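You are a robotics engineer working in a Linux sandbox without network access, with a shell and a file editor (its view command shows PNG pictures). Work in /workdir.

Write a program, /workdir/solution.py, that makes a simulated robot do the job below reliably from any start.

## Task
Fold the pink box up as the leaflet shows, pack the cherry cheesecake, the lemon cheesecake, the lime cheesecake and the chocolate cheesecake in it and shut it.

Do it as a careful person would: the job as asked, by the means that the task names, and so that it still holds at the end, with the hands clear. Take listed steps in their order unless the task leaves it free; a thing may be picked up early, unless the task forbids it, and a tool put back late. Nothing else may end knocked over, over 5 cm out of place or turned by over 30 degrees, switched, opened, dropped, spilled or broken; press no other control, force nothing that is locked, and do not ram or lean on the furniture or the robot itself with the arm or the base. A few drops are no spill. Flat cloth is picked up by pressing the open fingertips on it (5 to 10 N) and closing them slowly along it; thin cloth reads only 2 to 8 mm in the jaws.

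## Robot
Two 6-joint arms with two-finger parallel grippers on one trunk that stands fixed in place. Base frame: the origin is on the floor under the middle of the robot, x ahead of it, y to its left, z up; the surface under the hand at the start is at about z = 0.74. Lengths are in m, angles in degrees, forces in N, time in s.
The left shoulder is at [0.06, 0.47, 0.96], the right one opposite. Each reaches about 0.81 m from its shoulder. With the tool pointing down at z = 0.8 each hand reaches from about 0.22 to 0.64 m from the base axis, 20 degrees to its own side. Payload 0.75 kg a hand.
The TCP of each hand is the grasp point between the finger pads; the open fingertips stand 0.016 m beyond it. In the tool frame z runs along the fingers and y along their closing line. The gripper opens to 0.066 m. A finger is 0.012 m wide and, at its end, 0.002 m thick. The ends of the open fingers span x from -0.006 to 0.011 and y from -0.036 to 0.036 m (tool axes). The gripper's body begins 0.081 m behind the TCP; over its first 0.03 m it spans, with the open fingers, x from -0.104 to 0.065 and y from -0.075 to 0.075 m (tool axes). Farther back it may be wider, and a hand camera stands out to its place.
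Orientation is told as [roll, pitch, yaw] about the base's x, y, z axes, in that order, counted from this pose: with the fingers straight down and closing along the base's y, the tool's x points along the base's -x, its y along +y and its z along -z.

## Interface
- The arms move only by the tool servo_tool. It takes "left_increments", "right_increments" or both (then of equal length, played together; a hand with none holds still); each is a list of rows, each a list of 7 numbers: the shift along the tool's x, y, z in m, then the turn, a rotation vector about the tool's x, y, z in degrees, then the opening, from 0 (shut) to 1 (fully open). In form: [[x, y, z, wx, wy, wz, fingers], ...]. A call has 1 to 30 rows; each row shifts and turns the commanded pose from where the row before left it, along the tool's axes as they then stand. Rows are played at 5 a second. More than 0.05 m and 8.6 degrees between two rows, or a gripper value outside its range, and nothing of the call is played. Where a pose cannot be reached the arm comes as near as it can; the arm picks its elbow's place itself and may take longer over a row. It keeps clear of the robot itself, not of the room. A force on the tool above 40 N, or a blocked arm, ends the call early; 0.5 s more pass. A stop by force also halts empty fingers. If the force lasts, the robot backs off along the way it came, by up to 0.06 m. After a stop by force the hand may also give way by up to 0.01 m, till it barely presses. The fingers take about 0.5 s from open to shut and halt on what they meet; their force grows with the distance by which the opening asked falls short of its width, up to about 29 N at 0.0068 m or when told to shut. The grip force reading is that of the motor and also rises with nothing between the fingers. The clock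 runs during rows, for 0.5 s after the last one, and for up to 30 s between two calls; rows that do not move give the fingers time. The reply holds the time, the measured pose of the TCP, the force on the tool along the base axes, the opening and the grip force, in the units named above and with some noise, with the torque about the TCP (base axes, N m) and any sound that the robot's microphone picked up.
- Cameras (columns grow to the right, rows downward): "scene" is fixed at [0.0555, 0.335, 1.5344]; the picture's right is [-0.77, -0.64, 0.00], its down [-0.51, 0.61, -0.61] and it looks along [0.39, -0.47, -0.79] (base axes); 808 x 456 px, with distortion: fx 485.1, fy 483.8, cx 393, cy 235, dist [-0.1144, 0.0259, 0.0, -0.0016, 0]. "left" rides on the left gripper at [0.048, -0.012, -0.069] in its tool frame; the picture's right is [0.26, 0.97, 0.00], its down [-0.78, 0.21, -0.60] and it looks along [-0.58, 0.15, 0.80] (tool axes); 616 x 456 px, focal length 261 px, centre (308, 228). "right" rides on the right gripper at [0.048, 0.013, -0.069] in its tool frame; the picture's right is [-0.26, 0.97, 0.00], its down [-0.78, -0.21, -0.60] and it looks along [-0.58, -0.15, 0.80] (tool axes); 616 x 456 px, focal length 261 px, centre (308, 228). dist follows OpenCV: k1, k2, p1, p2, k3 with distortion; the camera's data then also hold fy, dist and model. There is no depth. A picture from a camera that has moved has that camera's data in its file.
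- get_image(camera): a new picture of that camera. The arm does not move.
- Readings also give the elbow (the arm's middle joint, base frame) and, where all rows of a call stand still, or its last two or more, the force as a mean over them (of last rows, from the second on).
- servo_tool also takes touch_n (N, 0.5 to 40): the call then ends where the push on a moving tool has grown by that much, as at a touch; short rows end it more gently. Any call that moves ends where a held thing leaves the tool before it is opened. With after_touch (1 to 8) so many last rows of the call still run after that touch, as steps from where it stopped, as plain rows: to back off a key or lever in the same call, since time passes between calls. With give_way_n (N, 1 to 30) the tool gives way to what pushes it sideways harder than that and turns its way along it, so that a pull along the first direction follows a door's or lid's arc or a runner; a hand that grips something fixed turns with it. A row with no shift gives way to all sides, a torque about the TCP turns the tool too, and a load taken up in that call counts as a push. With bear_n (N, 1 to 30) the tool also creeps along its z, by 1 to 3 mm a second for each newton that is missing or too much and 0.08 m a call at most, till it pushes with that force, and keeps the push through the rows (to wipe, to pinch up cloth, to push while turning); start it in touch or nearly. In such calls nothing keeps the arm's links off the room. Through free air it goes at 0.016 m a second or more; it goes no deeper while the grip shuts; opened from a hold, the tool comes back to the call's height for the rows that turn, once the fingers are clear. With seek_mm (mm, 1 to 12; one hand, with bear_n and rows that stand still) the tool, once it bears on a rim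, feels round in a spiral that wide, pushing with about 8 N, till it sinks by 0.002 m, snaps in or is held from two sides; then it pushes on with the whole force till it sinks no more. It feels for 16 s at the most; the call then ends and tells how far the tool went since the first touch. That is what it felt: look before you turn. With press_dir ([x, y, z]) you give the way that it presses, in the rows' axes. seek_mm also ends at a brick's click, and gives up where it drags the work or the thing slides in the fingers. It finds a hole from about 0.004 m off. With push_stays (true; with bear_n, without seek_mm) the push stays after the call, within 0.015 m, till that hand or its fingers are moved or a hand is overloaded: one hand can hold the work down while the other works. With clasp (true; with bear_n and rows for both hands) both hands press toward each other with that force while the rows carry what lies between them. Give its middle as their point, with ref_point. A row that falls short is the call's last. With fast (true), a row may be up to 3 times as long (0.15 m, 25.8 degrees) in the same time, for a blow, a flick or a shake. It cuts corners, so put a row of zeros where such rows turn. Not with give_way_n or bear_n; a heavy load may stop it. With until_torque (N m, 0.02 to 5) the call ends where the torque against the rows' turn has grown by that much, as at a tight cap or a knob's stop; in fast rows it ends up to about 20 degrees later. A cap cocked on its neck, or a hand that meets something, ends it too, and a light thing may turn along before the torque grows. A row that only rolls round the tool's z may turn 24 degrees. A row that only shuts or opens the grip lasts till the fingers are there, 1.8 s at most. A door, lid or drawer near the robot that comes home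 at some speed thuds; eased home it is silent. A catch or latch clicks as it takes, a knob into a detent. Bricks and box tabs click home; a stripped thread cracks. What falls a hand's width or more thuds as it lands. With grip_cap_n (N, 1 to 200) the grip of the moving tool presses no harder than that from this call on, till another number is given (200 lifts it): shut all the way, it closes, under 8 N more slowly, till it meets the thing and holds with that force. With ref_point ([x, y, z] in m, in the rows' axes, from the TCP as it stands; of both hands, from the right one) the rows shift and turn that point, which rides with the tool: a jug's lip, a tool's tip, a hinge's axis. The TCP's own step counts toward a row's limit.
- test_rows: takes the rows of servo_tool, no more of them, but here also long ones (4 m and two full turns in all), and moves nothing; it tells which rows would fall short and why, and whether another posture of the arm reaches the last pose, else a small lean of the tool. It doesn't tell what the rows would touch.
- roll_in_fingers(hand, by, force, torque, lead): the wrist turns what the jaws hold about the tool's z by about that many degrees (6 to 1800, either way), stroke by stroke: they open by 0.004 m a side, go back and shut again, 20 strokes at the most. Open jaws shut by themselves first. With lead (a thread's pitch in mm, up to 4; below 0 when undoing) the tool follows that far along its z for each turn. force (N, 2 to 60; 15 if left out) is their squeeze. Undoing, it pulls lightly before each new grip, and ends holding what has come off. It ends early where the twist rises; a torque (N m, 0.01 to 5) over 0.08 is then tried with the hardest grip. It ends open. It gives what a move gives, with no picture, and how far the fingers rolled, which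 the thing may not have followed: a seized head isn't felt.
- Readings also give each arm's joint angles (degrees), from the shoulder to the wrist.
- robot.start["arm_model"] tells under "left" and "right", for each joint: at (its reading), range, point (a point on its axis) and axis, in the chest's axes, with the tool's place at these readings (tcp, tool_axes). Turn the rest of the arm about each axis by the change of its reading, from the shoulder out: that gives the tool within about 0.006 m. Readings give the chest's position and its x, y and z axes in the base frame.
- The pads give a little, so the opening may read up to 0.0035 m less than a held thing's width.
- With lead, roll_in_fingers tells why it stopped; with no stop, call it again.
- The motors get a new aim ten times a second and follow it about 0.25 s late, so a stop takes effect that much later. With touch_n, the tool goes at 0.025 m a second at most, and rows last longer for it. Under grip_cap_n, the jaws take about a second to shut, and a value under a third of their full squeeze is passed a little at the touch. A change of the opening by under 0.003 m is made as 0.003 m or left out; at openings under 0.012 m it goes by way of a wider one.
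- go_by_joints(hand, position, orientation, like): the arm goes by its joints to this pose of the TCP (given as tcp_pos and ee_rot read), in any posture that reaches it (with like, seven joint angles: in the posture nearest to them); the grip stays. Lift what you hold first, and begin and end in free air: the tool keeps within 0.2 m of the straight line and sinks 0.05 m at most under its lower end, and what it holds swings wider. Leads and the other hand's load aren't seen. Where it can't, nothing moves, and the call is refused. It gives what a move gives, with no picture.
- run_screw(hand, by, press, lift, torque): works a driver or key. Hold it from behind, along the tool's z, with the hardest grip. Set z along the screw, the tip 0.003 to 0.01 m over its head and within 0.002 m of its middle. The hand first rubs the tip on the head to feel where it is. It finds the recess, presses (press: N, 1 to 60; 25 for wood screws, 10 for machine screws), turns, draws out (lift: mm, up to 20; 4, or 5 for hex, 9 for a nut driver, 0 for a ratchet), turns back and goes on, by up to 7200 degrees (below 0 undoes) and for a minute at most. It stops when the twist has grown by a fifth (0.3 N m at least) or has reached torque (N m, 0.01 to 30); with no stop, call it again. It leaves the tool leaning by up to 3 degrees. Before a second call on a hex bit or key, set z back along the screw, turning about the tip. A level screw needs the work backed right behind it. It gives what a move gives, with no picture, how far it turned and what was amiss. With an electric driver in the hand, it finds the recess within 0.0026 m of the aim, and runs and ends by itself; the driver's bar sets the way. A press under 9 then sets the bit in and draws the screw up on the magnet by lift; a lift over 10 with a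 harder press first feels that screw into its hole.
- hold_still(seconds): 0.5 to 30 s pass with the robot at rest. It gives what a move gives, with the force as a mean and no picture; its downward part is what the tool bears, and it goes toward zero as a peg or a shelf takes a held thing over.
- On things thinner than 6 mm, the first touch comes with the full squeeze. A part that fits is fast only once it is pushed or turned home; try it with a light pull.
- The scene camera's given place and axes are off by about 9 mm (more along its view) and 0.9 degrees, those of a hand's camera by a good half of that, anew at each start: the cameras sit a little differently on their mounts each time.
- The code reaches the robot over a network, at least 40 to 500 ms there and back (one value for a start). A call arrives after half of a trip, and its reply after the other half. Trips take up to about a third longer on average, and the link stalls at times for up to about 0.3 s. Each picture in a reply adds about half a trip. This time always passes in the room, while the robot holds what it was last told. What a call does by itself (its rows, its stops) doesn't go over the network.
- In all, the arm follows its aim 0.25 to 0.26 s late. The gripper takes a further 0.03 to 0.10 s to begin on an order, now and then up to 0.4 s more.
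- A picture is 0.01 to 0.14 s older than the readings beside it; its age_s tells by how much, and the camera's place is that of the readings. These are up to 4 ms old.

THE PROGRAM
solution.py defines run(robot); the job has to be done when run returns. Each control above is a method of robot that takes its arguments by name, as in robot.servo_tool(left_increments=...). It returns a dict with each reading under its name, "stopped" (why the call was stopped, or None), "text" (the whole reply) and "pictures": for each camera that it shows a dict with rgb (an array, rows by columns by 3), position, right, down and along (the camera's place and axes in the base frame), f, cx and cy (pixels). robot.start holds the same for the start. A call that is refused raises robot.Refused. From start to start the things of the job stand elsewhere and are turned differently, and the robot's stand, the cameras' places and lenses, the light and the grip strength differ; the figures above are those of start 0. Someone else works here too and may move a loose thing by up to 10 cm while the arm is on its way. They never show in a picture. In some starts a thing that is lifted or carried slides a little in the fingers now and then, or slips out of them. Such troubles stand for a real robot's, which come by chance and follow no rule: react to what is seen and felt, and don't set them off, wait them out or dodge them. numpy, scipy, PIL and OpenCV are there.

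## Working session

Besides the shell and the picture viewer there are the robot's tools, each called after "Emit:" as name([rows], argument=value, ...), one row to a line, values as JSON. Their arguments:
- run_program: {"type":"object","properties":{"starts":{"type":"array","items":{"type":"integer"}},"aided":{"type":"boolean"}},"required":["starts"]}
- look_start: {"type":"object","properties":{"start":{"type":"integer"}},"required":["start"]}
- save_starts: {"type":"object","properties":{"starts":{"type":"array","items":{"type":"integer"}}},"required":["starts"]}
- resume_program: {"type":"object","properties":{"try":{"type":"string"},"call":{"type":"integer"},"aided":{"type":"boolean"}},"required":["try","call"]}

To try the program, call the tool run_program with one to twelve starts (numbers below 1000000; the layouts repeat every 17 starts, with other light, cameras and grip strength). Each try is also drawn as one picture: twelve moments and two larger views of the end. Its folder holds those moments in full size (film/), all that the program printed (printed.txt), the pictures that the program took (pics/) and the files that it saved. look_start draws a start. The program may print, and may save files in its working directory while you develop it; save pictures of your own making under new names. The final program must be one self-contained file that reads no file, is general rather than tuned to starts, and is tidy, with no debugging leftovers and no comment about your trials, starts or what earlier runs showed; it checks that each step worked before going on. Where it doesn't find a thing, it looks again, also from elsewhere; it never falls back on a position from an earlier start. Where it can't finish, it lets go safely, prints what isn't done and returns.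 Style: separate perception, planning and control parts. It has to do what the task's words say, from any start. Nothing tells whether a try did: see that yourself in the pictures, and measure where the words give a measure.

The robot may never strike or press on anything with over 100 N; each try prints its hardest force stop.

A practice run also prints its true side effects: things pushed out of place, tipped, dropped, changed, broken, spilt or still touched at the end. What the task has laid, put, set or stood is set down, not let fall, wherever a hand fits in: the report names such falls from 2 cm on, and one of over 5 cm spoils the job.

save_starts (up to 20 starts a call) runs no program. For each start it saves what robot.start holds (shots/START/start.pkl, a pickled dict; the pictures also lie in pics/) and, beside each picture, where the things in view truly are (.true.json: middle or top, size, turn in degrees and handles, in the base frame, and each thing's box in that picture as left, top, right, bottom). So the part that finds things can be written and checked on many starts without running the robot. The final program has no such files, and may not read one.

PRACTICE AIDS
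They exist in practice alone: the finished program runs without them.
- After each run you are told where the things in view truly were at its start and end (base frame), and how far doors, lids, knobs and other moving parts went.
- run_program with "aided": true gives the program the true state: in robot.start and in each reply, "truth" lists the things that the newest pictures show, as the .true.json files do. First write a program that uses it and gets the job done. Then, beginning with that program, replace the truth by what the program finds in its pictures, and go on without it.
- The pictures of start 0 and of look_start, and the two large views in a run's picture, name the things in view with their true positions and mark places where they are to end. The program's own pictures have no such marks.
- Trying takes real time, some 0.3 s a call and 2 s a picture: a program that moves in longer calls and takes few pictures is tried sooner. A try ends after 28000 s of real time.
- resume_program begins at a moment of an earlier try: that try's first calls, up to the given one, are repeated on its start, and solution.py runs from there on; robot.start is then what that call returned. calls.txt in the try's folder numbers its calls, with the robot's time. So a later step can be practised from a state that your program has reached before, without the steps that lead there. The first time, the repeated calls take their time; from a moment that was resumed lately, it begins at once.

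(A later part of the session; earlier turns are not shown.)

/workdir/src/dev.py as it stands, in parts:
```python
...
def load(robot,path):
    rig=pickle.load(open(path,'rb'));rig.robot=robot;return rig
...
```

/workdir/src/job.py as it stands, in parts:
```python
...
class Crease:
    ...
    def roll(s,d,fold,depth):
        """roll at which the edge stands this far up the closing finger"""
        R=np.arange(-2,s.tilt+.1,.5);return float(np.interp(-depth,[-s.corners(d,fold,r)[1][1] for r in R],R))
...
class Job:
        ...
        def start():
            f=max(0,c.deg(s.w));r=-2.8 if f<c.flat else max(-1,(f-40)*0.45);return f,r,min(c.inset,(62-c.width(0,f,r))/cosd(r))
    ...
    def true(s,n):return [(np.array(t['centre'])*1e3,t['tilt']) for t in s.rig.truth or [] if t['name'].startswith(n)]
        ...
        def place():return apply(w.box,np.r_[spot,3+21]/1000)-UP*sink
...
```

View /workdir/start0/pics/000_scene.png

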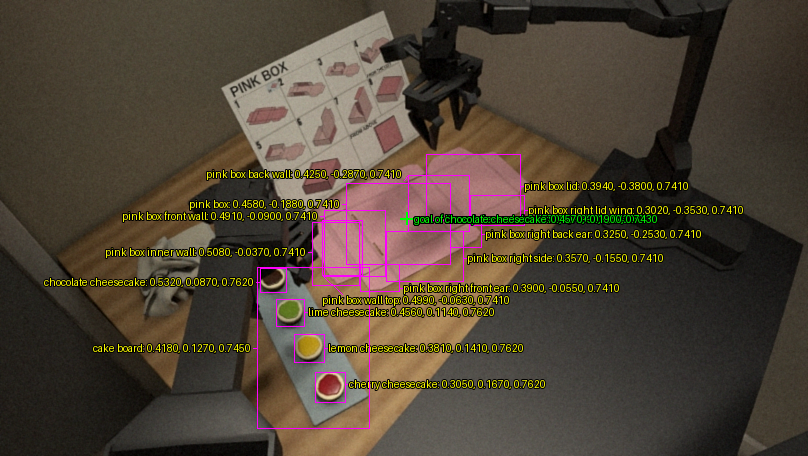

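```bash
cd /workdir; for d in 022 029; do echo "== $d"; cut -c1-170 runs/${d}_start4/out.txt; done
```

```text
== 022
0 sideL r 97/114 E(408 -175 192)  | T(416 -178 192) 
  25 17 w 60.6 r tip [-100 2 12] err [-1 1 -1] F [-12 -3 18] w 58.2 sq 10
T(417 -178 192) sideL 24
1 survey r 184/229 E(403 -177 192) sideL 8 | T(411 -180 192) sideL 8
2 sideL r 96/105 E(403 -177 192) sideL 8 | T(411 -180 192) sideL 8
  68 46 w 53.6 r tip [-89 2 23] err [-1 1 -1] F [-8 -0 22] w 52.0 sq 6
T(411 -180 192) sideL 67
3 survey r 182/238 E(393 -180 192) sideL 31 | T(399 -183 192) sideL 31
4 sideL r 104/121 E(392 -181 192) sideL 30 | T(399 -183 192) sideL 31
  138 48 w 13.2 r tip [-66 2 8] err [-1 2 -1] F [-9 -1 22] w 10.4 sq 0
T(395 -185 192) bearL -2 fearL -2 sideL 135
5 survey r 181/209 E(382 -182 192) sideL 84 | T(389 -187 192) sideL 83
6 grip r 59/95 E(382 -182 192) sideL 84 | T(389 -187 192) sideL 83
7 survey r 180/212 E(403 -190 180) sideL 84 | T(410 -195 181) sideL 83
saved sideL call 53
8 sideR r 105/111 E(405 -192 180) sideL 84 | T(410 -195 181) sideL 83
  25 17 w 60.6 r tip [100 1 11] err [2 0 -1] F [5 -0 19] w 58.1 sq 9
T(408 -196 181) sideL 83 sideR 24
9 survey r 183/213 E(404 -191 180) sideL 84 sideR 8 | T(410 -195 181) sideL 83 sideR 8
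10 sideR r 104/113 E(405 -191 180) sideL 84 sideR 7 | T(410 -195 181) sideL 83 sideR 8
  67 46 w 53.8 r tip [87 2 23] err [0 1 -1] F [8 3 22] w 52.3 sq 6
T(410 -195 181) sideL 83 sideR 66
11 survey r 173/211 E(409 -191 180) sideL 84 sideR 32 | T(414 -195 181) sideL 83 sideR 32
12 sideR r 110/121 E(410 -192 180) sideL 84 sideR 31 | T(414 -195 181) sideL 83 sideR 32
  138 48 w 13.2 r tip [71 1 7] err [5 1 -2] F [10 3 24] w 9.4 sq 0
T(418 -195 181) sideL 82 sideR 130
13 survey r 181/198 E(419 -189 180) sideL 84 sideR 78 | T(426 -194 180) sideL 82 sideR 77
saved sideR call 92
lean (40, 0)
fingers 0.9605263157894737 (155, 217)
  holds l tip [1 -163 7] err [1 1 1] F [-0 0 23] w 0.0 sq 18
saved hold call 96
15 fearR r 56/69 E(423 -192 180) sideL 84 sideR 78 | T(426 -194 180) sideL 82 sideR 77
  45 r tip [106 -109 33] err [2 -0 -0] F [6 6 2] w 65.3 sq 0
T(426 -194 180) fearR 11 sideL 82 sideR 104
  105 r tip [73 -83 34] err [4 -4 1] F [-1 -6 -1] w 37.8 sq 0
T(428 -194 181) sideL 82 sideR 134
  152 r tip [77 -53 33] err [3 -3 0] F [-2 -6 -1] w 20.7 sq 0
T(428 -194 181) sideL 82 sideR 118
19 survey r 173/192 E(431 -190 183) fearR 97 sideL 84 sideR 79 | T(438 -191 183) sideL 82 sideR 79
== 029
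0 sideL r 73/89 E(420 -190 180) sR78 sL82 | T(426 -194 180) sR77 sL82
  146 48 w 10.8 r tip [-68 3 8] err [-2 4 -1] F [-6 -1 20] w 9.4 sq 9
T(425 -195 180) sR77 sL140 bL-8 fL-8
1 survey r 175/201 E(412 -193 180) sR77 sL86 | T(417 -195 181) sR76 sL84
2 sideR r 95/112 E(412 -193 180) sR77 sL84 | T(417 -195 181) sR76 sL84
  ! 228.3 ['stopped in row 13 (right hand): the held thing left the tool; the commanded pose is now the measured one']
  151 48 w 9.3 r tip [72 -1 10] err [0 0 0] F [-1 0 9] w 4.2 sq 6
T(414 -194 181) sR141 sL84 fR-10
  cheat pose
3 survey r 187/199 E(423 -192 180) sR81 sL85 | T(428 -195 180) sR80 sL84
4 grip r 59/84 E(424 -193 180) sR81 sL85 | T(428 -195 180) sR80 sL84
5 survey r 178/193 E(367 -175 180) sR81 sL84 | T(373 -179 181) sR80 sL84
lean (32, 0)
fingers 0.7894736842105263 (186, 269)
  holds l tip [54 -165 7] err [-1 -1 1] F [2 -3 15] w 0.0 sq 15
saved hold call 137
7 fearL r 75/141 E(367 -180 180) sR81 sL84 | T(373 -179 181) sR80 sL84
  grip r tip [-89 -119 26] err [-5 2 -0] F [1 4 1] w 2.2 sq 22
  60 r tip [-46 -94 26] err [-3 5 -3] F [5 7 0] w 2.0 sq 22
T(369 -181 180) sR80 sL88 fL61
  110 r tip [-42 -56 26] err [-2 4 -2] F [7 9 0] w 2.0 sq 22
T(371 -180 180 tilt 1) sR80 sL88 fL109 F-2
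  158 r tip [-62 -43 31] err [3 -9 3] F [-7 -12 -3] w 4.9 sq 22
T(379 -177 183 tilt 7) sR80 sL86 fL140 F2 T2 I2
11 bearL r 55/91 E(369 -181 181) sR81 sL82 fL82 | T(373 -180 181) sL82 fL82
  grip r tip [-86 121 26] err [-1 0 -1] F [1 1 2] w 2.0 sq 22
  60 r tip [-47 99 29] err [-4 1 1] F [-6 -2 -3] w 2.0 sq 22
T(373 -180 181) sL89 bL60
  110 r tip [-43 64 29] err [-3 4 0] F [0 6 2] w 2.0 sq 22
T(372 -181 181) sR80 sL89 bL110 fL82
  158 r tip [-67 41 29] err [-2 7 1] F [7 11 14] w 2.7 sq 22
T(373 -180 181) sR80 sL84 bL152 fL82
lean (32, 0)
fingers 0.9605263157894737 (107, 148)
  holds l tip [-57 -163 7] err [-2 1 2] F [1 -2 15] w 0.0 sq 17
16 bearR r 86/103 E(370 -182 181) sR81 sL83 bL91 fL82 | T(375 -180 181) sR80 fL82
  grip r tip [84 121 27] err [-1 -0 -0] F [-4 -4 0] w 2.0 sq 22
  60 r tip [42 99 29] err [-1 1 0] F [2 3 4] w 2.0 sq 22
T(374 -180 181) sR87 bR60 bL89 fL82
  110 r tip [38 61 28] err [-2 1 -0] F [2 3 2] w 2.0 sq 22
T(374 -180 181) sR88 sL85 bR110 bL89 fL82
  158 r tip [61 35 28] err [-4 1 0] F [-3 5 9] w 2.2 sq 22
T(374 -180 181) sR86 bR154 bL89 fL82
20 fearR r 64/75 E(370 -181 180) sR81 sL85 bR90 bL89 fL82 | T(373 -180 181) sR81 sL85 bL89 fL82
  grip r tip [85 -120 26] err [-1 1 -1] F [-2 -4 -1] w 2.0 sq 22
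  60 r tip [40 -97 28] err [-3 2 -0] F [3 3 2] w 2.0 sq 22
T(374 -180 181) sR88 sL85 bL89 fR60 fL82
  110 r tip [38 -57 28] err [-2 3 -0] F [-1 5 3] w 2.0 sq 22
T(374 -180 181) sR88 sL85 bR90 bL89 fR110 fL82
  158 r tip [64 -34 28] err [-2 0 1] F [-0 5 5] w 2.9 sq 22
T(371 -179 180) sR84 sL85 bR90 fR152 fL82
24 survey r 165/184 E(368 -180 180) sR81 sL85 bR83 bL89 fR88 fL82 | T(371 -179 180) sR81 sL85 bR90 bL89 fR88 fL82
saved ears call 201
25 inner r 69/78 E(369 -180 179) sR81 sL85 bR83 bL89 fR88 fL82 | T(371 -179 180) sR81 sL85 bL89 fR88 fL82
  40 30 w 59.3 r tip [3 -139 6] err [2 9 -14] F [-0 1 3] w 3.0 sq 1
T(370 -170 181) sR81 sL84 bL88 fR88 fL81 I4
26 survey r 147/152 E(370 -183 181) sR81 sL85 bR83 bL89 fR88 fL82 I4 | T(372 -184 182) sR81 sL84 bL88 fR88 fL81 I4
27 inner r 69/75 E(370 -185 181) sR81 sL85 bR83 bL89 fR88 fL82 I4 | T(372 -184 182) sR81 sL84 bL88 fR88 fL81 I4
  60 42 w 56.4 r tip [-2 -142 23] err [-3 -2 -0] F [-3 -6 13] w 52.0 sq 6
T(372 -185 182) sR81 sL84 bL88 fR88 fL81 T16 I42
28 survey r 145/156 E(368 -192 182) sR81 sL84 bR83 bL89 fR88 fL77 T3 I18 | T(372 -194 182) sR81 sL84 bL88 fR88 fL78 T3 I18
29 pin r 101/115 E(368 -195 181) sR81 sL84 bR89 bL89 fR88 fL77 T3 I18 | T(372 -194 182) sR81 sL84 bR89 bL88 fR88 fL78 T3 I18
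  pins r tip [-0 3 5] err [-0 -2 1] F [4 5 23] w 49.3 sq 0
saved pin call 238
fingers 0.7105263157894737 (74, 82)
  up l tip [-3 -65 50] err [-3 -4 -5] F [5 -14 0] w 56.3 sq 2
     T(373 -193 182) sR81 sL80 bR89 bL88 fR88 fL86 F75 T4 I19
  off l tip [-2 -187 92] err [-2 -0 2] F [-5 6 -2] w 55.5 sq 0
     T(373 -193 182) sR81 sL80 bR89 bL88 fR88 fL82 F35 T4 I18
saved front call 245
  70 l tip [1 -72 59] err [1 -0 0] F [4 -8 5] w 45.8 sq 0
     T(373 -193 182) sR80 sL79 bR89 bL88 fR95 fL94 F91 T16 I36
  95 l tip [0 -64 48] err [0 3 4] F [2 -6 7] w 43.6 sq 2
     T(373 -193 182) sR80 sL79 bR89 bL88 fR102 fL101 F92 T32 I46
  124 l tip [-0 -63 46] err [-0 3 15] F [10 -20 19] w 37.4 sq 9
     T(373 -194 182) sR80 sL80 bR89 bL88 fR102 fL101 F92 T26 I66
  146 l tip [-1 -64 46] err [-1 5 22] F [10 -23 22] w 33.5 sq 18
     T(373 -194 182) sR81 sL81 bR89 bL88 fR100 fL99 F92 T18 I81
saved roll call 254
```

```bash
cd /workdir; for d in 030 032 035 040 045 046; do echo "== $d"; cut -c1-170 runs/${d}_start4/out.txt | grep -v '^  *T(' ; done
```

```text
== 030
  peck l tip [0 -65 47] err [0 2 1] F [3 -4 6] w 56.9 sq 1
  back l tip [-3 -119 71] err [-3 0 1] F [-5 6 -3] w 56.4 sq 0
  level l tip [-1 -75 43] err [-1 2 2] F [3 -4 7] w 54.3 sq 2
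  -35 l tip [-1 -75 29] err [-1 0 0] F [2 -3 7] w 42.0 sq 3
  146 l tip [-1 -69 31] err [-1 -0 7] F [8 -16 16] w 25.7 sq 10
saved roll call 256
== 032
saved drawn call 258
{'table': 35, 'plat': 163, 'other': 3, 'card': (14, 'sideL')} True
0 top r 24/33 E(368 -118 182) sR87 sL87 bR89 bL89 fR88 fL90 F90 T39 I123 | T(373 -117 183) sL87 bL88 fL90 F90 T39 I123
  pressed r tip [-52 -87 56] err [-0 -1 0] F [-1 -5 22] w 0.0 sq 18
   l tip [3 -73 30] err [1 -1 8] F [1 0 -4] w 15.0 sq 3
  squeezed r tip [-53 -86 55] err [-1 1 -1] F [-1 -4 22] w 0.0 sq 17
   l tip [3 -74 29] err [0 0 7] F [7 -10 5] w 9.5 sq 20
  right off l tip [2 -73 29] err [-0 1 7] F [5 -8 3] w 9.0 sq 19
  open l tip [1 -73 27] err [-1 1 5] F [5 -8 3] w 30.2 sq 0
saved closed call 273
== 035
  sq l tip [-2 -75 27] err [-2 1 7] F [5 -10 8] w 10.5 sq 10
{'table': 32, 'plat': 166, 'other': 5, 'card': (12, 'sideL')} True
  pressed r tip [-60 -88 60] err [-5 -1 6] F [1 -0 27] w 0.0 sq 16
  ! 521.3 ['heard: click, click']
  light r tip [-60 -87 59] err [-5 1 4] F [1 1 27] w 0.0 sq 17
  right off l tip [-2 -76 20] err [-2 -0 0] F [-1 0 3] w 10.1 sq 3
saved locked call 273
4 lid r 77/81 E(367 -121 182) sR89 sL89 bR89 bL89 fR90 fL90 F90 T79 I100 | T(372 -118 183) sL89 bL88 F90 T79 I100
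  tilted l tip [-2 -79 23] err [-2 -0 0] F [-5 9 -4] w 8.7 sq 22
  under l tip [-4 -81 23] err [-4 -2 0] F [-5 5 -4] w 8.7 sq 22
  90 l tip [-1 -76 23] err [-1 -0 1] F [4 -8 2] w 8.5 sq 22
  120 l tip [-1 -76 23] err [-1 -0 1] F [3 -8 3] w 8.5 sq 22
  off l tip [-1 -75 23] err [-1 0 1] F [-1 -0 6] w 8.5 sq 22
saved back call 289
11 pin l 130/142 E(368 -122 182) sR89 sL89 bR89 bL89 fR90 fL90 F90 T76 I100 B36 L9 | T(373 -120 183) sR89 sL89 bR90 bL89 F90 T76 B36 L10
  pins l tip [-2 -9 5] err [-2 2 1] F [-5 7 14] w 60.3 sq 0
saved pinned call 295
12 chain r 151/166 E(367 -123 183) sR89 sL89 bR89 bL89 fR90 fL90 F90 T76 I100 B36 L9 | T(373 -120 183) sR89 sL89 bR90 bL89 F90 T76 B36 L10
saved seen call 297
== 040
0 wingR r 129/182 E(367 -123 183) sR89 sL89 bR89 bL89 fR90 fL90 F90 T76 I103 B36 L9 | T(373 -120 183) sR89 sL89 bR90 bL89 F90 T76 I103 B36
  grip r tip [106 200 114] err [-3 -3 1] F [-2 2 -0] w 2.2 sq 22
  162 r tip [48 196 119] err [2 1 -1] F [6 1 0] w 3.0 sq 22
T(373 -120 183) sR89 sL89 bR90 bL89 wR154 F90 T76 I103 L6 P-17
2 wingL r 121/150 E(373 -124 182) sR89 sL89 bR89 bL89 fR90 fL90 wR97 F90 T76 I103 B34 L10 | T(373 -119 183) sR89 sL89 bR90 bL89 F90 T76 I103 B35
  grip r tip [-107 204 111] err [2 0 0] F [-3 -2 -0] w 2.0 sq 22
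  162 r tip [-50 197 121] err [-4 -0 3] F [1 3 4] w 3.0 sq 22
T(373 -119 184) sR89 sL89 bR90 bL89 wL155 F90 T76 I103 L6 P-18
saved wings call 318
4 flap r 123/135 E(373 -121 183) sR89 sL89 bR89 bL89 fR90 fL90 wR97 wL97 F90 T76 I103 B36 L7 P-7 | T(373 -118 184) sR89 sL89 bR90 bL89 F90 T76 I103 B34 L10 P-7
  grip r tip [1 244 143] err [1 -0 -0] F [-1 0 0] w 2.0 sq 22
  110 r tip [-2 261 56] err [-2 -1 1] F [7 2 2] w 2.2 sq 22
T(374 -118 185) sR89 sL89 bR90 wR92 wL94 F90 T76 I103 L10 P107
6 chain r 111/127 E(369 -117 183) sR89 sL89 bR89 bL89 fR90 fL90 wR96 wL97 F90 T76 I103 B19 L11 P55 | T(373 -118 184) sR89 sL89 bR90 bL89 F90 T76 I103 B18 L10 P55
7  l 52/79 E(368 -119 184) sR89 sL89 bR89 bL89 fR90 fL90 wR96 wL97 F90 T76 I103 B19 L11 P55 | T(373 -118 184) sR89 sL89 bR90 bL89 F90 T76 I103 B18 L10 P55
saved flap call 330
== 045
0 flap l 37/57 E(337 -100 180) sR89 sL89 bR90 bL89 fR90 fL90 wR93 wL95 F90 T75 I104 B89 L68 P55 | T(337 -95 181) sR88 sL88 wR92 wL94 F90 T75 B90 L68 P54
  touch l tip [-3 -64 106] err [-3 -2 -0] F [5 -7 2] w 27.0 sq 0
  touch r tip [2 21 76] err [2 -0 -1] F [2 4 2] w 65.7 sq 0
  backed l tip [-3 -62 107] err [-3 0 0] F [3 -4 3] w 27.0 sq 1
  backed r tip [-1 85 35] err [-1 -2 1] F [3 3 2] w 65.7 sq 0
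  bent l tip [-4 -50 99] err [-4 -2 2] F [2 -8 2] w 27.3 sq 0
  bent r tip [-2 86 35] err [-2 -2 0] F [2 5 2] w 65.7 sq 0
  in l tip [-3 -58 70] err [-3 -3 1] F [-1 -2 3] w 27.9 sq 2
  in r tip [-2 85 35] err [-2 -2 0] F [2 4 2] w 65.7 sq 0
  rolled l tip [-1 -59 75] err [-1 1 4] F [4 -9 2] w 31.1 sq 0
  rolled r tip [-2 84 35] err [-2 -3 0] F [2 2 2] w 65.7 sq 0
  shut l tip [-0 -62 55] err [-0 -1 4] F [-1 2 19] w 30.9 sq 0
  shut r tip [-2 84 35] err [-2 -4 0] F [1 1 2] w 65.7 sq 0
     T sR89 sL89 wR91 wL93 F90 T75 I104 B87 L92 P88
  free l tip [-2 -59 108] err [-2 3 6] F [1 -1 -4] w 30.9 sq 0
  free r tip [2 113 66] err [2 -1 -0] F [-3 -3 -3] w 65.7 sq 0
     T sR89 sL89 wR91 wL93 F90 T75 I104 B87 L92 P88
  later l tip [1 -140 166] err [0 -3 1] F [-3 3 -1] w 65.9 sq 0
  later r tip [3 114 69] err [3 0 2] F [-2 -1 -3] w 65.7 sq 0
saved tucked call 454
== 046
0  l 134/167 E(335 -97 181) sR89 sL89 bR90 bL89 fR90 fL90 wR91 wL93 F90 T75 I104 B87 L92 P88 | T(337 -94 182) sR89 sL89 wR91 wL93 F90 T75 I104 B87 L92 P88
True
1  l 95/113 E(334 -97 181) sR89 sL89 bR90 bL89 fR90 fL90 wR91 wL93 F90 T75 I104 B87 L92 P88 | T(337 -94 182) sR89 sL89 wR91 wL93 F90 T75 I104 B87 L92 P88
  press l tip [-0 -73 54] err [-0 0 2] F [-0 1 23] w 66.0 sq 0
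  press r tip [0 117 70] err [2 0 3] F [-1 -0 -2] w 65.7 sq 0
     T sR89 sL89 wR91 wL93 F90 T84 I97 B87 L92 P86
  held l tip [-1 -73 53] err [-1 -0 1] F [0 1 26] w 66.0 sq 0
  held r tip [-0 117 71] err [2 0 5] F [-1 -0 -1] w 65.7 sq 0
     T sR89 sL89 wR91 wL93 F90 T87 I94 B87 L92 P86
  off l tip [-1 -72 105] err [-1 1 5] F [0 -0 -3] w 65.9 sq 0
  off r tip [-0 117 71] err [2 -0 5] F [-0 0 -1] w 65.7 sq 0
     T sR89 sL89 wR91 wL93 F90 T87 I94 B87 L92 P86
3 T(337 -93 182) sR89 sL89 wR91 wL93 F90 T87 I94 B87 L92 P86
10 T(337 -93 182) sR89 sL89 wR91 wL93 F90 T87 I94 B87 L92 P86
30 T sR89 sL89 wR91 wL93 F90 T87 I94 B87 L92 P86
30 T sR89 sL89 wR91 wL93 F90 T87 I94 B87 L92 P86
```

```bash
mkdir -p /workdir/src/parts; cd /workdir/src/parts
cat > p1_models.py <<'EOF'
"""Fold the pink box up, pack the four cheesecakes in it and shut it.

The file has five parts: models, perception, planning, control and the job itself.

The box frame has its origin under the middle of the box's base. Its x axis points to the right
side, its y axis to the back wall and the lid, its z axis up. Poses and the world's state are in
metres and radians. Dimensions and planned moves are written in millimetres and degrees.
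"""
import functools
import itertools
from collections import namedtuple
from dataclasses import dataclass, replace

import cv2
import numpy as np
from scipy.spatial import ConvexHull
from scipy.spatial.transform import Rotation


class Setback(Exception):
    """A step did not go as planned; the hands have to let go and the scene be looked at anew."""


class Unreachable(Setback):
    """An arm cannot take a pose."""


# ==================================================================================================
# Models: rigid motions, the arms, the hands and the card blank
# ==================================================================================================

MM = 0.001
UP = np.array([0.0, 0.0, 1.0])
HANDS = ('left', 'right')
TABLE = 0.74
FINGERS_DOWN = np.diag([-1.0, 1.0, -1.0])
TIP = np.array([2.5, 0, 16]) * MM            # between the fingertips, in the tool frame
OPEN = 66                                    # widest opening of the jaws
BLADE = 1.75                                 # thickness of a fingertip
CARD = 3                                     # thickness of the card
CAKE_RADIUS, CAKE_HEIGHT, CREAM_RADIUS = 24, 23.5, 22.8
BOARD_SIZE = (320, 100, 10)
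FLAVOURS = ('cherry', 'lemon', 'lime', 'chocolate')


def sind(degrees):
    return np.sin(np.radians(degrees))


def cosd(degrees):
    return np.cos(np.radians(degrees))


def norm(vectors):
    return np.linalg.norm(vectors, axis=-1)


def unit(vectors):
    vectors = np.asarray(vectors, float)
    return vectors / (norm(vectors)[..., None] + 1e-12)


def dot(a, b):
    return np.sum(a * b, axis=-1)


def rot(vector):
    return cv2.Rodrigues(np.array(vector, float))[0]


def rotvec(matrix):
    return Rotation.from_matrix(matrix).as_rotvec()


def pose(rotation=None, position=(0, 0, 0)):
    result = np.eye(4)
    if rotation is not None:
        result[:3, :3] = rotation
    result[:3, 3] = position
    return result


def hinged(point, turn):
    """The motion that turns by a rotation vector about a point."""
    rotation = rot(turn)
    return pose(rotation, point - rotation @ point)


def on_table(place):
    """The pose of a thing that lies on the table at (x, y, yaw)."""
    return pose(rot(UP * place[2]), (place[0], place[1], TABLE))


def inverse(frame):
    return pose(frame[:3, :3].T, -frame[:3, :3].T @ frame[:3, 3])


def apply(frame, points):
    return np.asarray(points, float) @ frame[:3, :3].T + frame[:3, 3]


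def axes_pose(axes, position):
    """The pose with these three axes, made exactly orthogonal."""
    u, _, v = np.linalg.svd(np.array(axes, float).T)
    return pose(u @ v, position)


def cuboid(xs, ys, zs):
    return np.array(list(itertools.product(xs, ys, zs)), float) * MM


def cuboid_gap(points, low, high):
    """Signed distance of points from an upright cuboid."""
    beyond = np.maximum(np.asarray(low) - points, points - np.asarray(high))
    return norm(np.maximum(beyond, 0)) + np.minimum(beyond.max(-1), 0)


class Kinematics:
    """Forward and inverse kinematics of an arm's six joints, in the base frame."""

    JOINTS = [0, 1, 3, 4, 5, 6]              # the third of the seven readings is fixed

    def __init__(self, start, hand):
        model = start['arm_model'][hand]
        chest = axes_pose(np.round(start['chest axes'], 2), np.round(start['chest position'], 3))
        self.home = np.radians(model['at'])[self.JOINTS]
        self.low, self.high = np.radians(model['range'])[self.JOINTS].T
        self.points = apply(chest, np.array(model['point'])[self.JOINTS])
        self.axes = unit(np.array(model['axis'])[self.JOINTS]) @ chest[:3, :3].T
        self.tool = chest @ axes_pose(model['tool_axes'], model['tcp'])

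    def links(self, joints):
        """The tool's pose, and each joint's axis and a point on it."""
        frame, axes, points = np.eye(4), [], []
        for axis, point, turn in zip(self.axes, self.points, joints - self.home):
            axes.append(frame[:3, :3] @ axis)
            points.append(frame[:3, :3] @ point + frame[:3, 3])
            frame = frame @ hinged(point, axis * turn)
        return frame @ self.tool, np.array(axes), np.array(points)

    def forward(self, joints):
        return self.links(joints)[0]

    def jacobian(self, joints):
        """The tool's pose and its change with the joints."""
        tool, axes, points = self.links(joints)
        return tool, np.vstack([np.cross(axes, tool[:3, 3] - points).T, axes.T])

    def stretch(self, joints):
        """The vector from the shoulder to the wrist."""
        points = self.links(joints)[2]
        return points[4] - points[1]

    def solve(self, target, joints):
        """The joints nearest to the given ones for a tool pose, and the error that is left."""
        for _ in range(40):
            tool, jacobian = self.jacobian(joints)
            error = np.r_[target[:3, 3] - tool[:3, 3], rotvec(target[:3, :3] @ tool[:3, :3].T)]
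            if np.abs(error).max() < 1e-6:
                break
            step = np.linalg.solve(jacobian.T @ jacobian + 1e-6 * np.eye(6), jacobian.T @ error)
            step *= min(1, 0.3 / np.abs(step).max())
            joints = np.clip(joints + step, self.low, self.high)
        return joints, np.abs(error).max()


def hand_parts(hand, width):
    """Corners of the convex pieces of a gripper in its tool frame; the four finger pieces first."""
    knuckle = cuboid((-24, 29), (5, 25), [-44])
    blade = np.vstack([cuboid((-2.4, 7.4), (0, BLADE), [16]), knuckle])
    heel = np.vstack([knuckle, cuboid((-20, 25), (5, 34), [-80])])
    fingers = [(piece + [0, width / 2, 0]) * [1, side, 1]
               for piece in (blade, heel) for side in (1, -1)]
    lens = 13 if hand == 'right' else -13
    return fingers + [cuboid((-24, 28), (-75, 75), (-81, -118)),
                      cuboid((40, 65), (lens - 11, lens + 11), (-66, -88)),
                      cuboid((-108, -55), (-23, 23), (-95, -150)),
                      cuboid((-36, 26), (-26, 26), (-118, -215))]


@functools.lru_cache(maxsize=None)
def hand_shape(hand, millimetres):
    """Points along a gripper's edges, and the face planes of each of its pieces."""
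    points, faces = [], []
    for corners in hand_parts(hand, millimetres * MM):
        hull = ConvexHull(corners)
        faces.append(np.unique(hull.equations.round(6), axis=0))
        edges = {pair for face in hull.simplices for pair in itertools.combinations(sorted(face), 2)}
        for a, b in edges:
            count = int(norm(corners[a] - corners[b]) / 0.014) + 2
            points.append(np.linspace(corners[a], corners[b], count))
    return np.unique(np.vstack(points).round(5), axis=0), faces


def hand_gap(points, hand, tool, width):
    """Distance of points from a gripper."""
    local = apply(inverse(tool), points)
    faces = hand_shape(hand, round(width / MM))[1]
    return np.min([(local @ planes[:, :3].T + planes[:, 3]).max(1) for planes in faces], axis=0)


Panel = namedtuple('Panel', 'parent hinge axis pieces')
Piece = namedtuple('Piece', 'panel normals limits corners')


def blank_panels():
    """The flat blank: each panel's parent, its hinge and its convex pieces."""
    def both_halves(half):
        return half + [(-x, y) for x, y in half[::-1]]

    def band(*half):
        return [both_halves(list(half))]

    tabs = [[(s * 29, -182.5), (s * 30, -185.7), (s * 60, -185.7), (s * 61, -182.5)]
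            for s in (1, -1)]
    panels = {
        'base': Panel(None, (0, 0), (0, 0), band((81.5, -79), (81.5, 79))),
        'front': Panel('base', (0, -79), (-1, 0), band((83, -128.3), (83, -79))),
        'top': Panel('front', (0, -128.3), (-1, 0), band((79.5, -134.8), (79.5, -128.3))),
        'inner': Panel('top', (0, -134.8), (-1, 0), band((76.5, -182.5), (79.5, -134.8)) + tabs),
        'back': Panel('base', (0, 79), (1, 0), band((81.5, 79), (81.5, 128.3))),
        'lid': Panel('back', (0, 128.3), (1, 0), band((77.1, 128.3), (77.1, 276.2))),
        'flap': Panel('lid', (0, 276.2), (1, 0), band((72, 276.2), (60.5, 317))),
    }
    wall = [(81.5, -75.75), (130.7, -75.75), (130.7, 75.75), (81.5, 75.75)]
    front_ear = [(85, -75.75), (85, -135.5), (119, -135.5), (129, -116), (129, -75.75)]
    back_ear = [(85, 75.75), (129, 75.75), (129, 114), (119, 133), (85, 133)]
    wing = [(77.1, 135.5), (85, 137), (92, 142), (103, 154), (117.5, 181), (117.5, 254),
            (77.1, 269.5)]
    for s, end in ((1, '_r'), (-1, '_l')):
        side = 'side' + end
        panels[side] = Panel('base', (s * 81.5, 0), (0, -s), [np.multiply(wall, (s, 1))])
        panels['front_ear' + end] = Panel(side, (0, -75.75), (-1, 0),
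                                          [np.multiply(front_ear, (s, 1))])
        panels['back_ear' + end] = Panel(side, (0, 75.75), (1, 0), [np.multiply(back_ear, (s, 1))])
        panels['wing' + end] = Panel('lid', (s * 77.1, 0), (0, -s), [np.multiply(wing, (s, 1))])
    return panels


class Blank:
    """The card as rigid panels on hinges. Its folds are a vector of angles, one for each panel."""

    SLOTS = [[(s * 26.5, -75), (s * 63, -75), (s * 63, -70), (s * 26.5, -70)] for s in (1, -1)]

    def __init__(self):
        self.panels = blank_panels()
        self.index = {name: i for i, name in enumerate(self.panels)}
        self.count = len(self.panels)
        self.carried_by = np.zeros((self.count, self.count))
        self.pieces, rim = [], []
        for i, panel in enumerate(self.panels.values()):
            if panel.parent:
                self.carried_by[i] = self.carried_by[self.index[panel.parent]]
                self.carried_by[i, i] = 1
            for polygon in panel.pieces:
                corners, outward, rows = self.border(i, polygon, hole=False)
                limits = np.r_[dot(outward[:, :2], corners), CARD * MM, 0]
                self.pieces.append(Piece(i, np.vstack([outward, UP, -UP]), limits, corners))
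                rim += rows
        for slot in self.SLOTS:
            rim += self.border(0, slot, hole=True)[2]
        self.rim = [np.array(column) for column in zip(*rim)]

    @staticmethod
    def border(panel, polygon, hole):
        """A polygon's corners, its edges' normals, and samples along the edges of both faces."""
        corners = np.array(polygon, float) * MM
        following = np.roll(corners, -1, axis=0)
        if np.sum(corners[:, 0] * following[:, 1] - corners[:, 1] * following[:, 0]) < 0:
            corners = corners[::-1]
        edges = np.pad(np.roll(corners, -1, axis=0) - corners, ((0, 0), (0, 1)))
        outward = np.cross(unit(edges), UP)
        rows = []
        for corner, edge, out in zip(corners, edges, outward):
            count = max(1, int(norm(edge) / 0.004))
            for part, (height, face) in itertools.product(range(count), ((0, -1), (CARD * MM, 1))):
                point = np.r_[corner, height] + edge * (part + 0.5) / count
                rows.append((panel, point, unit(edge), -out if hole else out, face, hole))
        return corners, outward, rows

    def folds(self, start=None, **degrees):
        """A vector of folds: flat, or as given, with the named ones changed."""
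        folds = np.zeros(self.count) if start is None else start.copy()
        for name, angle in degrees.items():
            folds[self.index[name]] = np.radians(angle)
        return folds

    def frames(self, folds):
        """The motion of each panel from where it lies flat, in the box frame."""
        frames = [np.eye(4)]
        for panel, fold in list(zip(self.panels.values(), folds))[1:]:
            turn = hinged(np.r_[panel.hinge, CARD / 2] * MM, np.r_[panel.axis, 0] * fold)
            frames.append(frames[self.index[panel.parent]] @ turn)
        return np.array(frames)

    def hinges(self, frames):
        """A point on each hinge, and its axis."""
        points = [apply(frame, np.r_[panel.hinge, CARD / 2] * MM)
                  for frame, panel in zip(frames, self.panels.values())]
        axes = [frame[:3, :2] @ panel.axis for frame, panel in zip(frames, self.panels.values())]
        return np.array(points), np.array(axes)

    def frame(self, name, start=None, **degrees):
        return self.frames(self.folds(start, **degrees))[self.index[name]]

    def rim_points(self, frames):
        panel, point = self.rim[:2]
        return np.einsum('nij,nj->ni', frames[panel, :3, :3], point) + frames[panel, :3, 3]

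    def cast(self, frames, eye, rays):
        """How many ray lengths from the eye each ray first meets card (inf for never)."""
        depth = np.full(len(rays), np.inf)
        for piece in self.pieces:
            normals = piece.normals @ frames[piece.panel, :3, :3].T
            slope = rays @ normals.T
            slope[np.abs(slope) < 1e-12] = 1e-12
            crossing = (piece.limits - normals @ (eye - frames[piece.panel, :3, 3])) / slope
            enters = np.where(slope < 0, crossing, 0).max(1)
            leaves = np.where(slope > 0, crossing, np.inf).min(1)
            depth = np.where((enters < leaves) & (enters < depth), enters, depth)
        return depth

    def gap(self, frames, points):
        """Distance of points in the box frame from the card."""
        return np.min([(apply(inverse(frames[piece.panel]), points) @ piece.normals.T
                        - piece.limits).max(1) for piece in self.pieces], axis=0)


BLANK = Blank()


def rest_angle(folded, held=0):
    """The angle to which a crease springs back after it was folded so far for so many seconds."""
    return max(0, (0.60 + 0.06 * min(1, held / 30) ** 0.6) * (folded - 12))
EOF
cd /workdir; python3 - <<'EOF'
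import json,glob
for s in range(17):
    T={}
    for f in glob.glob(f'shots/{s}/pics/*.true.json'):
        d=json.load(open(f))
        for t in (d if isinstance(d,list) else d.get('things',d)):
            T[t['name']]=t
    if s==0:print([k for k in T if not k.startswith('pink box ')]);print(T['cake board']);print(T['cherry cheesecake'])
    print(s,[(k[:7],[round(v*1e3) for v in T[k]['centre'][:2]],round(T[k].get('yaw',0))) for k in T if k in('cake board','cherry cheesecake','chocolate cheesecake') or 'leaf' in k])
EOF
ls runs/042_start4 | head -50 | tr '\n' ' '; ls runs/042_start4/pics | head -8
```

```text
['pink box', 'cherry cheesecake', 'lemon cheesecake', 'lime cheesecake', 'chocolate cheesecake', 'cake board']
{'name': 'cake board', 'centre': [0.418, 0.127, 0.745], 'size': [0.1, 0.32, 0.01], 'yaw': -110.0, 'tilt': 0, 'foot_top_z': [0.74, 0.75], 'box': [178, 0, 405, 239]}
{'name': 'cherry cheesecake', 'centre': [0.305, 0.167, 0.762], 'size': [0.048, 0.048, 0.024], 'yaw': -110.0, 'tilt': 0, 'foot_top_z': [0.75, 0.774], 'box': [307, 0, 369, 30]}
0 [('cherry ', [305, 167], -110), ('chocola', [532, 87], 40), ('cake bo', [418, 127], -110)]
1 [('cherry ', [360, 87], -92), ('chocola', [600, 79], 58), ('cake bo', [480, 83], -92)]
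2 [('cherry ', [296, 44], -84), ('chocola', [534, 69], 66)]
3 [('cherry ', [547, 123], 76), ('chocola', [314, 181], -134), ('cake bo', [430, 152], 76)]
4 [('cherry ', [618, 57], 82), ('chocola', [380, 91], -128), ('cake bo', [499, 74], 82)]
5 [('cherry ', [295, 59], -99), ('chocola', [532, 21], 51), ('cake bo', [413, 40], -99)]
6 [('cherry ', [317, 56], -78), ('chocola', [551, 107], 72)]
7 [('cherry ', [280, 96], -80), ('chocola', [517, 136], 70), ('cake bo', [398, 116], -80)]
8 [('cherry ', [324, 104], -92), ('chocola', [564, 93], 58), ('cake bo', [444, 98], -92)]
9 [('cherry ', [353, 173], -108), ('chocola', [581, 98], 42)]
10 [('cherry ', [517, 116], 114), ('chocola', [297, 19], -96)]
11 [('cherry ', [301, 180], -97), ('chocola', [539, 152], 53), ('cake bo', [420, 166], -97)]
12 [('cherry ', [381, 143], -97)]
13 [('cherry ', [565, 162], 85), ('chocola', [326, 184], -125), ('cake bo', [445, 173], 85)]
14 [('cherry ', [533, -2], 63), ('chocola', [318, 105], -147), ('cake bo', [425, 52], 63)]
15 [('cherry ', [296, 58], -85), ('chocola', [536, 77], 65), ('cake bo', [416, 68], -85)]
16 [('cherry ', [290, 126], -87), ('chocola', [529, 137], 63), ('cake bo', [410, 132], -87)]
calls.txt film film.png out.txt packed.pkl pics printed.txt solution.py swung.pkl tucked.pkl v00.png v01.png v02.png v03.png v04.png v05.png v06.png v07.png v08.png v09.png v10.png v11.png v12.png v13.png v14.png v15.png v16.png v17.png v18.png v19.png v20.png v21.png v22.png v23.png v24.png v25.png v26.png v27.png v28.png v29.png v30.png v31.png v32.png v33.png 383_left.json
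383_left.png
386_left.json
386_left.png
394_left.json
394_left.png
396_left.json
396_left.png
```

```bash
cd /workdir; cut -c1-200 runs/042_start4/out.txt | grep -v '^  *T(' | head -60; cat runs/047_start12/solution.py | head -30
```

```text
0 wall l 8/10 E(368 -119 184) sR89 sL89 bR89 bL89 fR90 fL90 wR96 wL97 F90 T76 I103 B19 L11 P55 | T(373 -118 184) sR89 sL89 bR90 bL89 F90 T76 I103 B18 P55
1 shifted l 8/16 E(335 -103 180) sR89 sL89 bR89 bL89 fR90 fL90 wR96 wL97 F90 T75 I104 B17 L11 P55 | T(340 -100 180) sR89 sL89 bR90 bL89 F90 T75 I104 B17 P55
(45, 46)
lemon [534.   66.  773.5] [532.   65.7 775. ] [(array([539.,  69., 762.]), 0)]
lime [456.   78.  773.5] [454.   77.4 774.4] [(array([459.,  80., 762.]), 0)]
cherry [614.   54.  773.5] [609.8  54.2 774.9] [(array([618.,  57., 762.]), 0)]
cherry tilts 38 38
 seen [612.7  53.6 774.9] 0.8 [(array([618.,  57., 762.]), 0)]
 err [-0.2 -1.3 -0.3]
  grip l tip [-281 -152 19] err [-0 1 -0] F [1 -1 2] w 42.3 sq 4
  lifted l tip [-279 -152 91] err [2 2 -2] F [1 -1 -2] w 41.6 sq 2
[(array([615.,  56., 835.]), 0)]
5 over l 83/108 E(335 -103 180) sR89 sL89 bR89 bL89 fR90 fL90 wR92 wL94 F90 T75 I104 B17 L10 P55 | T(340 -100 180) sR89 sL89 bR90 bL89 wR92 wL94 F90 T75 B17 L10
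[(array([ 370., -131.,  814.]), 0)]
  down l tip [-30 35 9] err [-0 -1 1] F [5 -8 4] w 41.7 sq 3
[(array([ 369., -133.,  755.]), 0)]
7 left l 120/132 E(335 -102 180) sR89 sL89 bR89 bL89 fR90 fL90 wR92 wL95 F90 T75 I104 B17 L10 P55 | T(342 -97 180) sR89 sL88 bR90 bL89 wR92 wL94 F90 T75 B17 L10 P55
[(array([ 370., -133.,  755.]), 0)] [ 365.3 -134.9  752.8]
lemon tilts 24 24
 seen [532.1  64.4 773.3] 0.9833333333333333 [(array([539.,  69., 762.]), 0)]
 err [-1.4 -0.4 -0.9]
  grip l tip [-195 -166 14] err [3 -1 -3] F [3 -3 3] w 41.1 sq 2
  lifted l tip [-195 -166 90] err [3 -0 0] F [1 -1 -3] w 40.0 sq 2
[(array([537.,  67., 840.]), 1)]
10 over l 96/115 E(336 -102 180) sR89 sL89 bR89 bL89 fR90 fL90 wR92 wL94 F90 T75 I104 B17 L10 P55 | T(342 -97 180) sR89 sL88 bR90 bL89 wR92 wL94 F90 T75 B17 L10
[(array([ 308., -133.,  818.]), 2)]
  down l tip [32 33 6] err [2 -2 -2] F [4 -10 4] w 38.6 sq 3
[(array([ 308., -134.,  758.]), 1)]
12 left l 118/155 E(335 -102 180) sR89 sL89 bR89 bL89 fR90 fL90 wR92 wL94 F90 T75 I104 B17 L10 P55 | T(337 -96 182) sR88 sL88 bR90 bL89 wR92 wL94 F90 T75 B16 L9 P55
[(array([ 306., -132.,  755.]), 0)] [ 305.4 -134.7  752.8]
lime tilts 16 16
 seen [452.9  77.5 774.1] 0.9666666666666667 [(array([459.,  80., 762.]), 0)]
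 err [-0.2  1.3 -0.4]
  grip l tip [-117 -180 16] err [1 -1 -2] F [-0 0 2] w 42.0 sq 2
  lifted l tip [-117 -180 90] err [1 -1 -1] F [1 -1 -3] w 40.3 sq 3
[(array([458.,  80., 838.]), 0)]
15 over l 98/117 E(335 -102 180) sR89 sL89 bR89 bL89 fR90 fL90 wR92 wL94 F90 T75 I104 B17 L10 P55 | T(337 -96 182) sR88 sL88 bR90 bL89 F90 T75 I104 B16 P55
[(array([369., -76., 815.]), 1)]
  down l tip [-29 -22 11] err [1 1 3] F [-1 2 1] w 40.3 sq 3
[(array([367., -79., 757.]), 1)]
17 left l 129/140 E(335 -102 180) sR89 sL89 bR89 bL89 fR90 fL90 wR92 wL94 F90 T75 I104 B17 L10 P55 | T(338 -96 181) sR88 sL88 bR90 bL89 wL94 F90 T75 I104 B16 P55
[(array([368., -79., 755.]), 0)] [364.5 -77.6 752.8]
chocolate tilts 6 6
 seen [374.7  89.3 772.3] 1.0 [(array([380.,  91., 762.]), 0)]
 err [-1.5  1.9 -2.3]
  grip l tip [-39 -193 11] err [1 -3 -4] F [-0 0 4] w 43.7 sq 2
  lifted l tip [-39 -192 91] err [1 -1 2] F [0 -0 -3] w 39.6 sq 2
[(array([379.,  90., 842.]), 1)]
20 over l 91/101 E(334 -102 180) sR89 sL89 bR89 bL89 fR90 fL90 wR92 wL94 F90 T75 I104 B17 L10 P55 | T(338 -96 181) sR88 sL88 bR90 bL89 wR92 F90 T75 I104 B16 L9 P55
[(array([307., -76., 818.]), 0)]
  down l tip [31 -23 8] err [1 0 1] F [-0 2 1] w 38.9 sq 2
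[(array([306., -77., 758.]), 1)]
22 left l 140/160 E(334 -102 180) sR89 sL89 bR89 bL89 fR90 fL90 wR93 wL94 F90 T75 I104 B17 L10 P55 | T(338 -96 181) sR88 sL88 bR90 bL89 wR92 F90 T75 I104 B16 P55
[(array([306., -77., 755.]), 0)] [304.  -77.9 752.8]
saved packed call 414
23 lid r 117/120 E(337 -100 180) sR89 sL89 bR89 bL89 fR90 fL90 wR93 wL94 F90 T75 I104 B17 L10 P55 | T(338 -96 181) sR88 sL88 wR92 wL94 F90 T75 I104 L9 P55
  25 l tip [0 -143 168] err [-0 -6 2] F [-2 3 0] w 65.9 sq 0
  25 r tip [3 29 162] err [3 1 -0] F [3 4 0] w 66.0 sq 0
  40 l tip [0 -143 168] err [-0 -6 3] F [-2 2 -1] w 65.9 sq 0
  40 r tip [3 3 146] err [3 -0 -0] F [3 4 2] w 66.0 sq 0
import time
def run(robot):
    t0=time.time();print('begin',time.strftime('%X'))
    robot.hold_still(seconds=20);print('held 20',time.time()-t0);t0=time.time()
    robot.get_image(camera='left');print('picture',time.time()-t0);t0=time.time()
    robot.servo_tool(left_increments=[[0,0,-0.001,0,0,0,1]]*25);print('5 s of rows',time.time()-t0,time.strftime('%X'))
```

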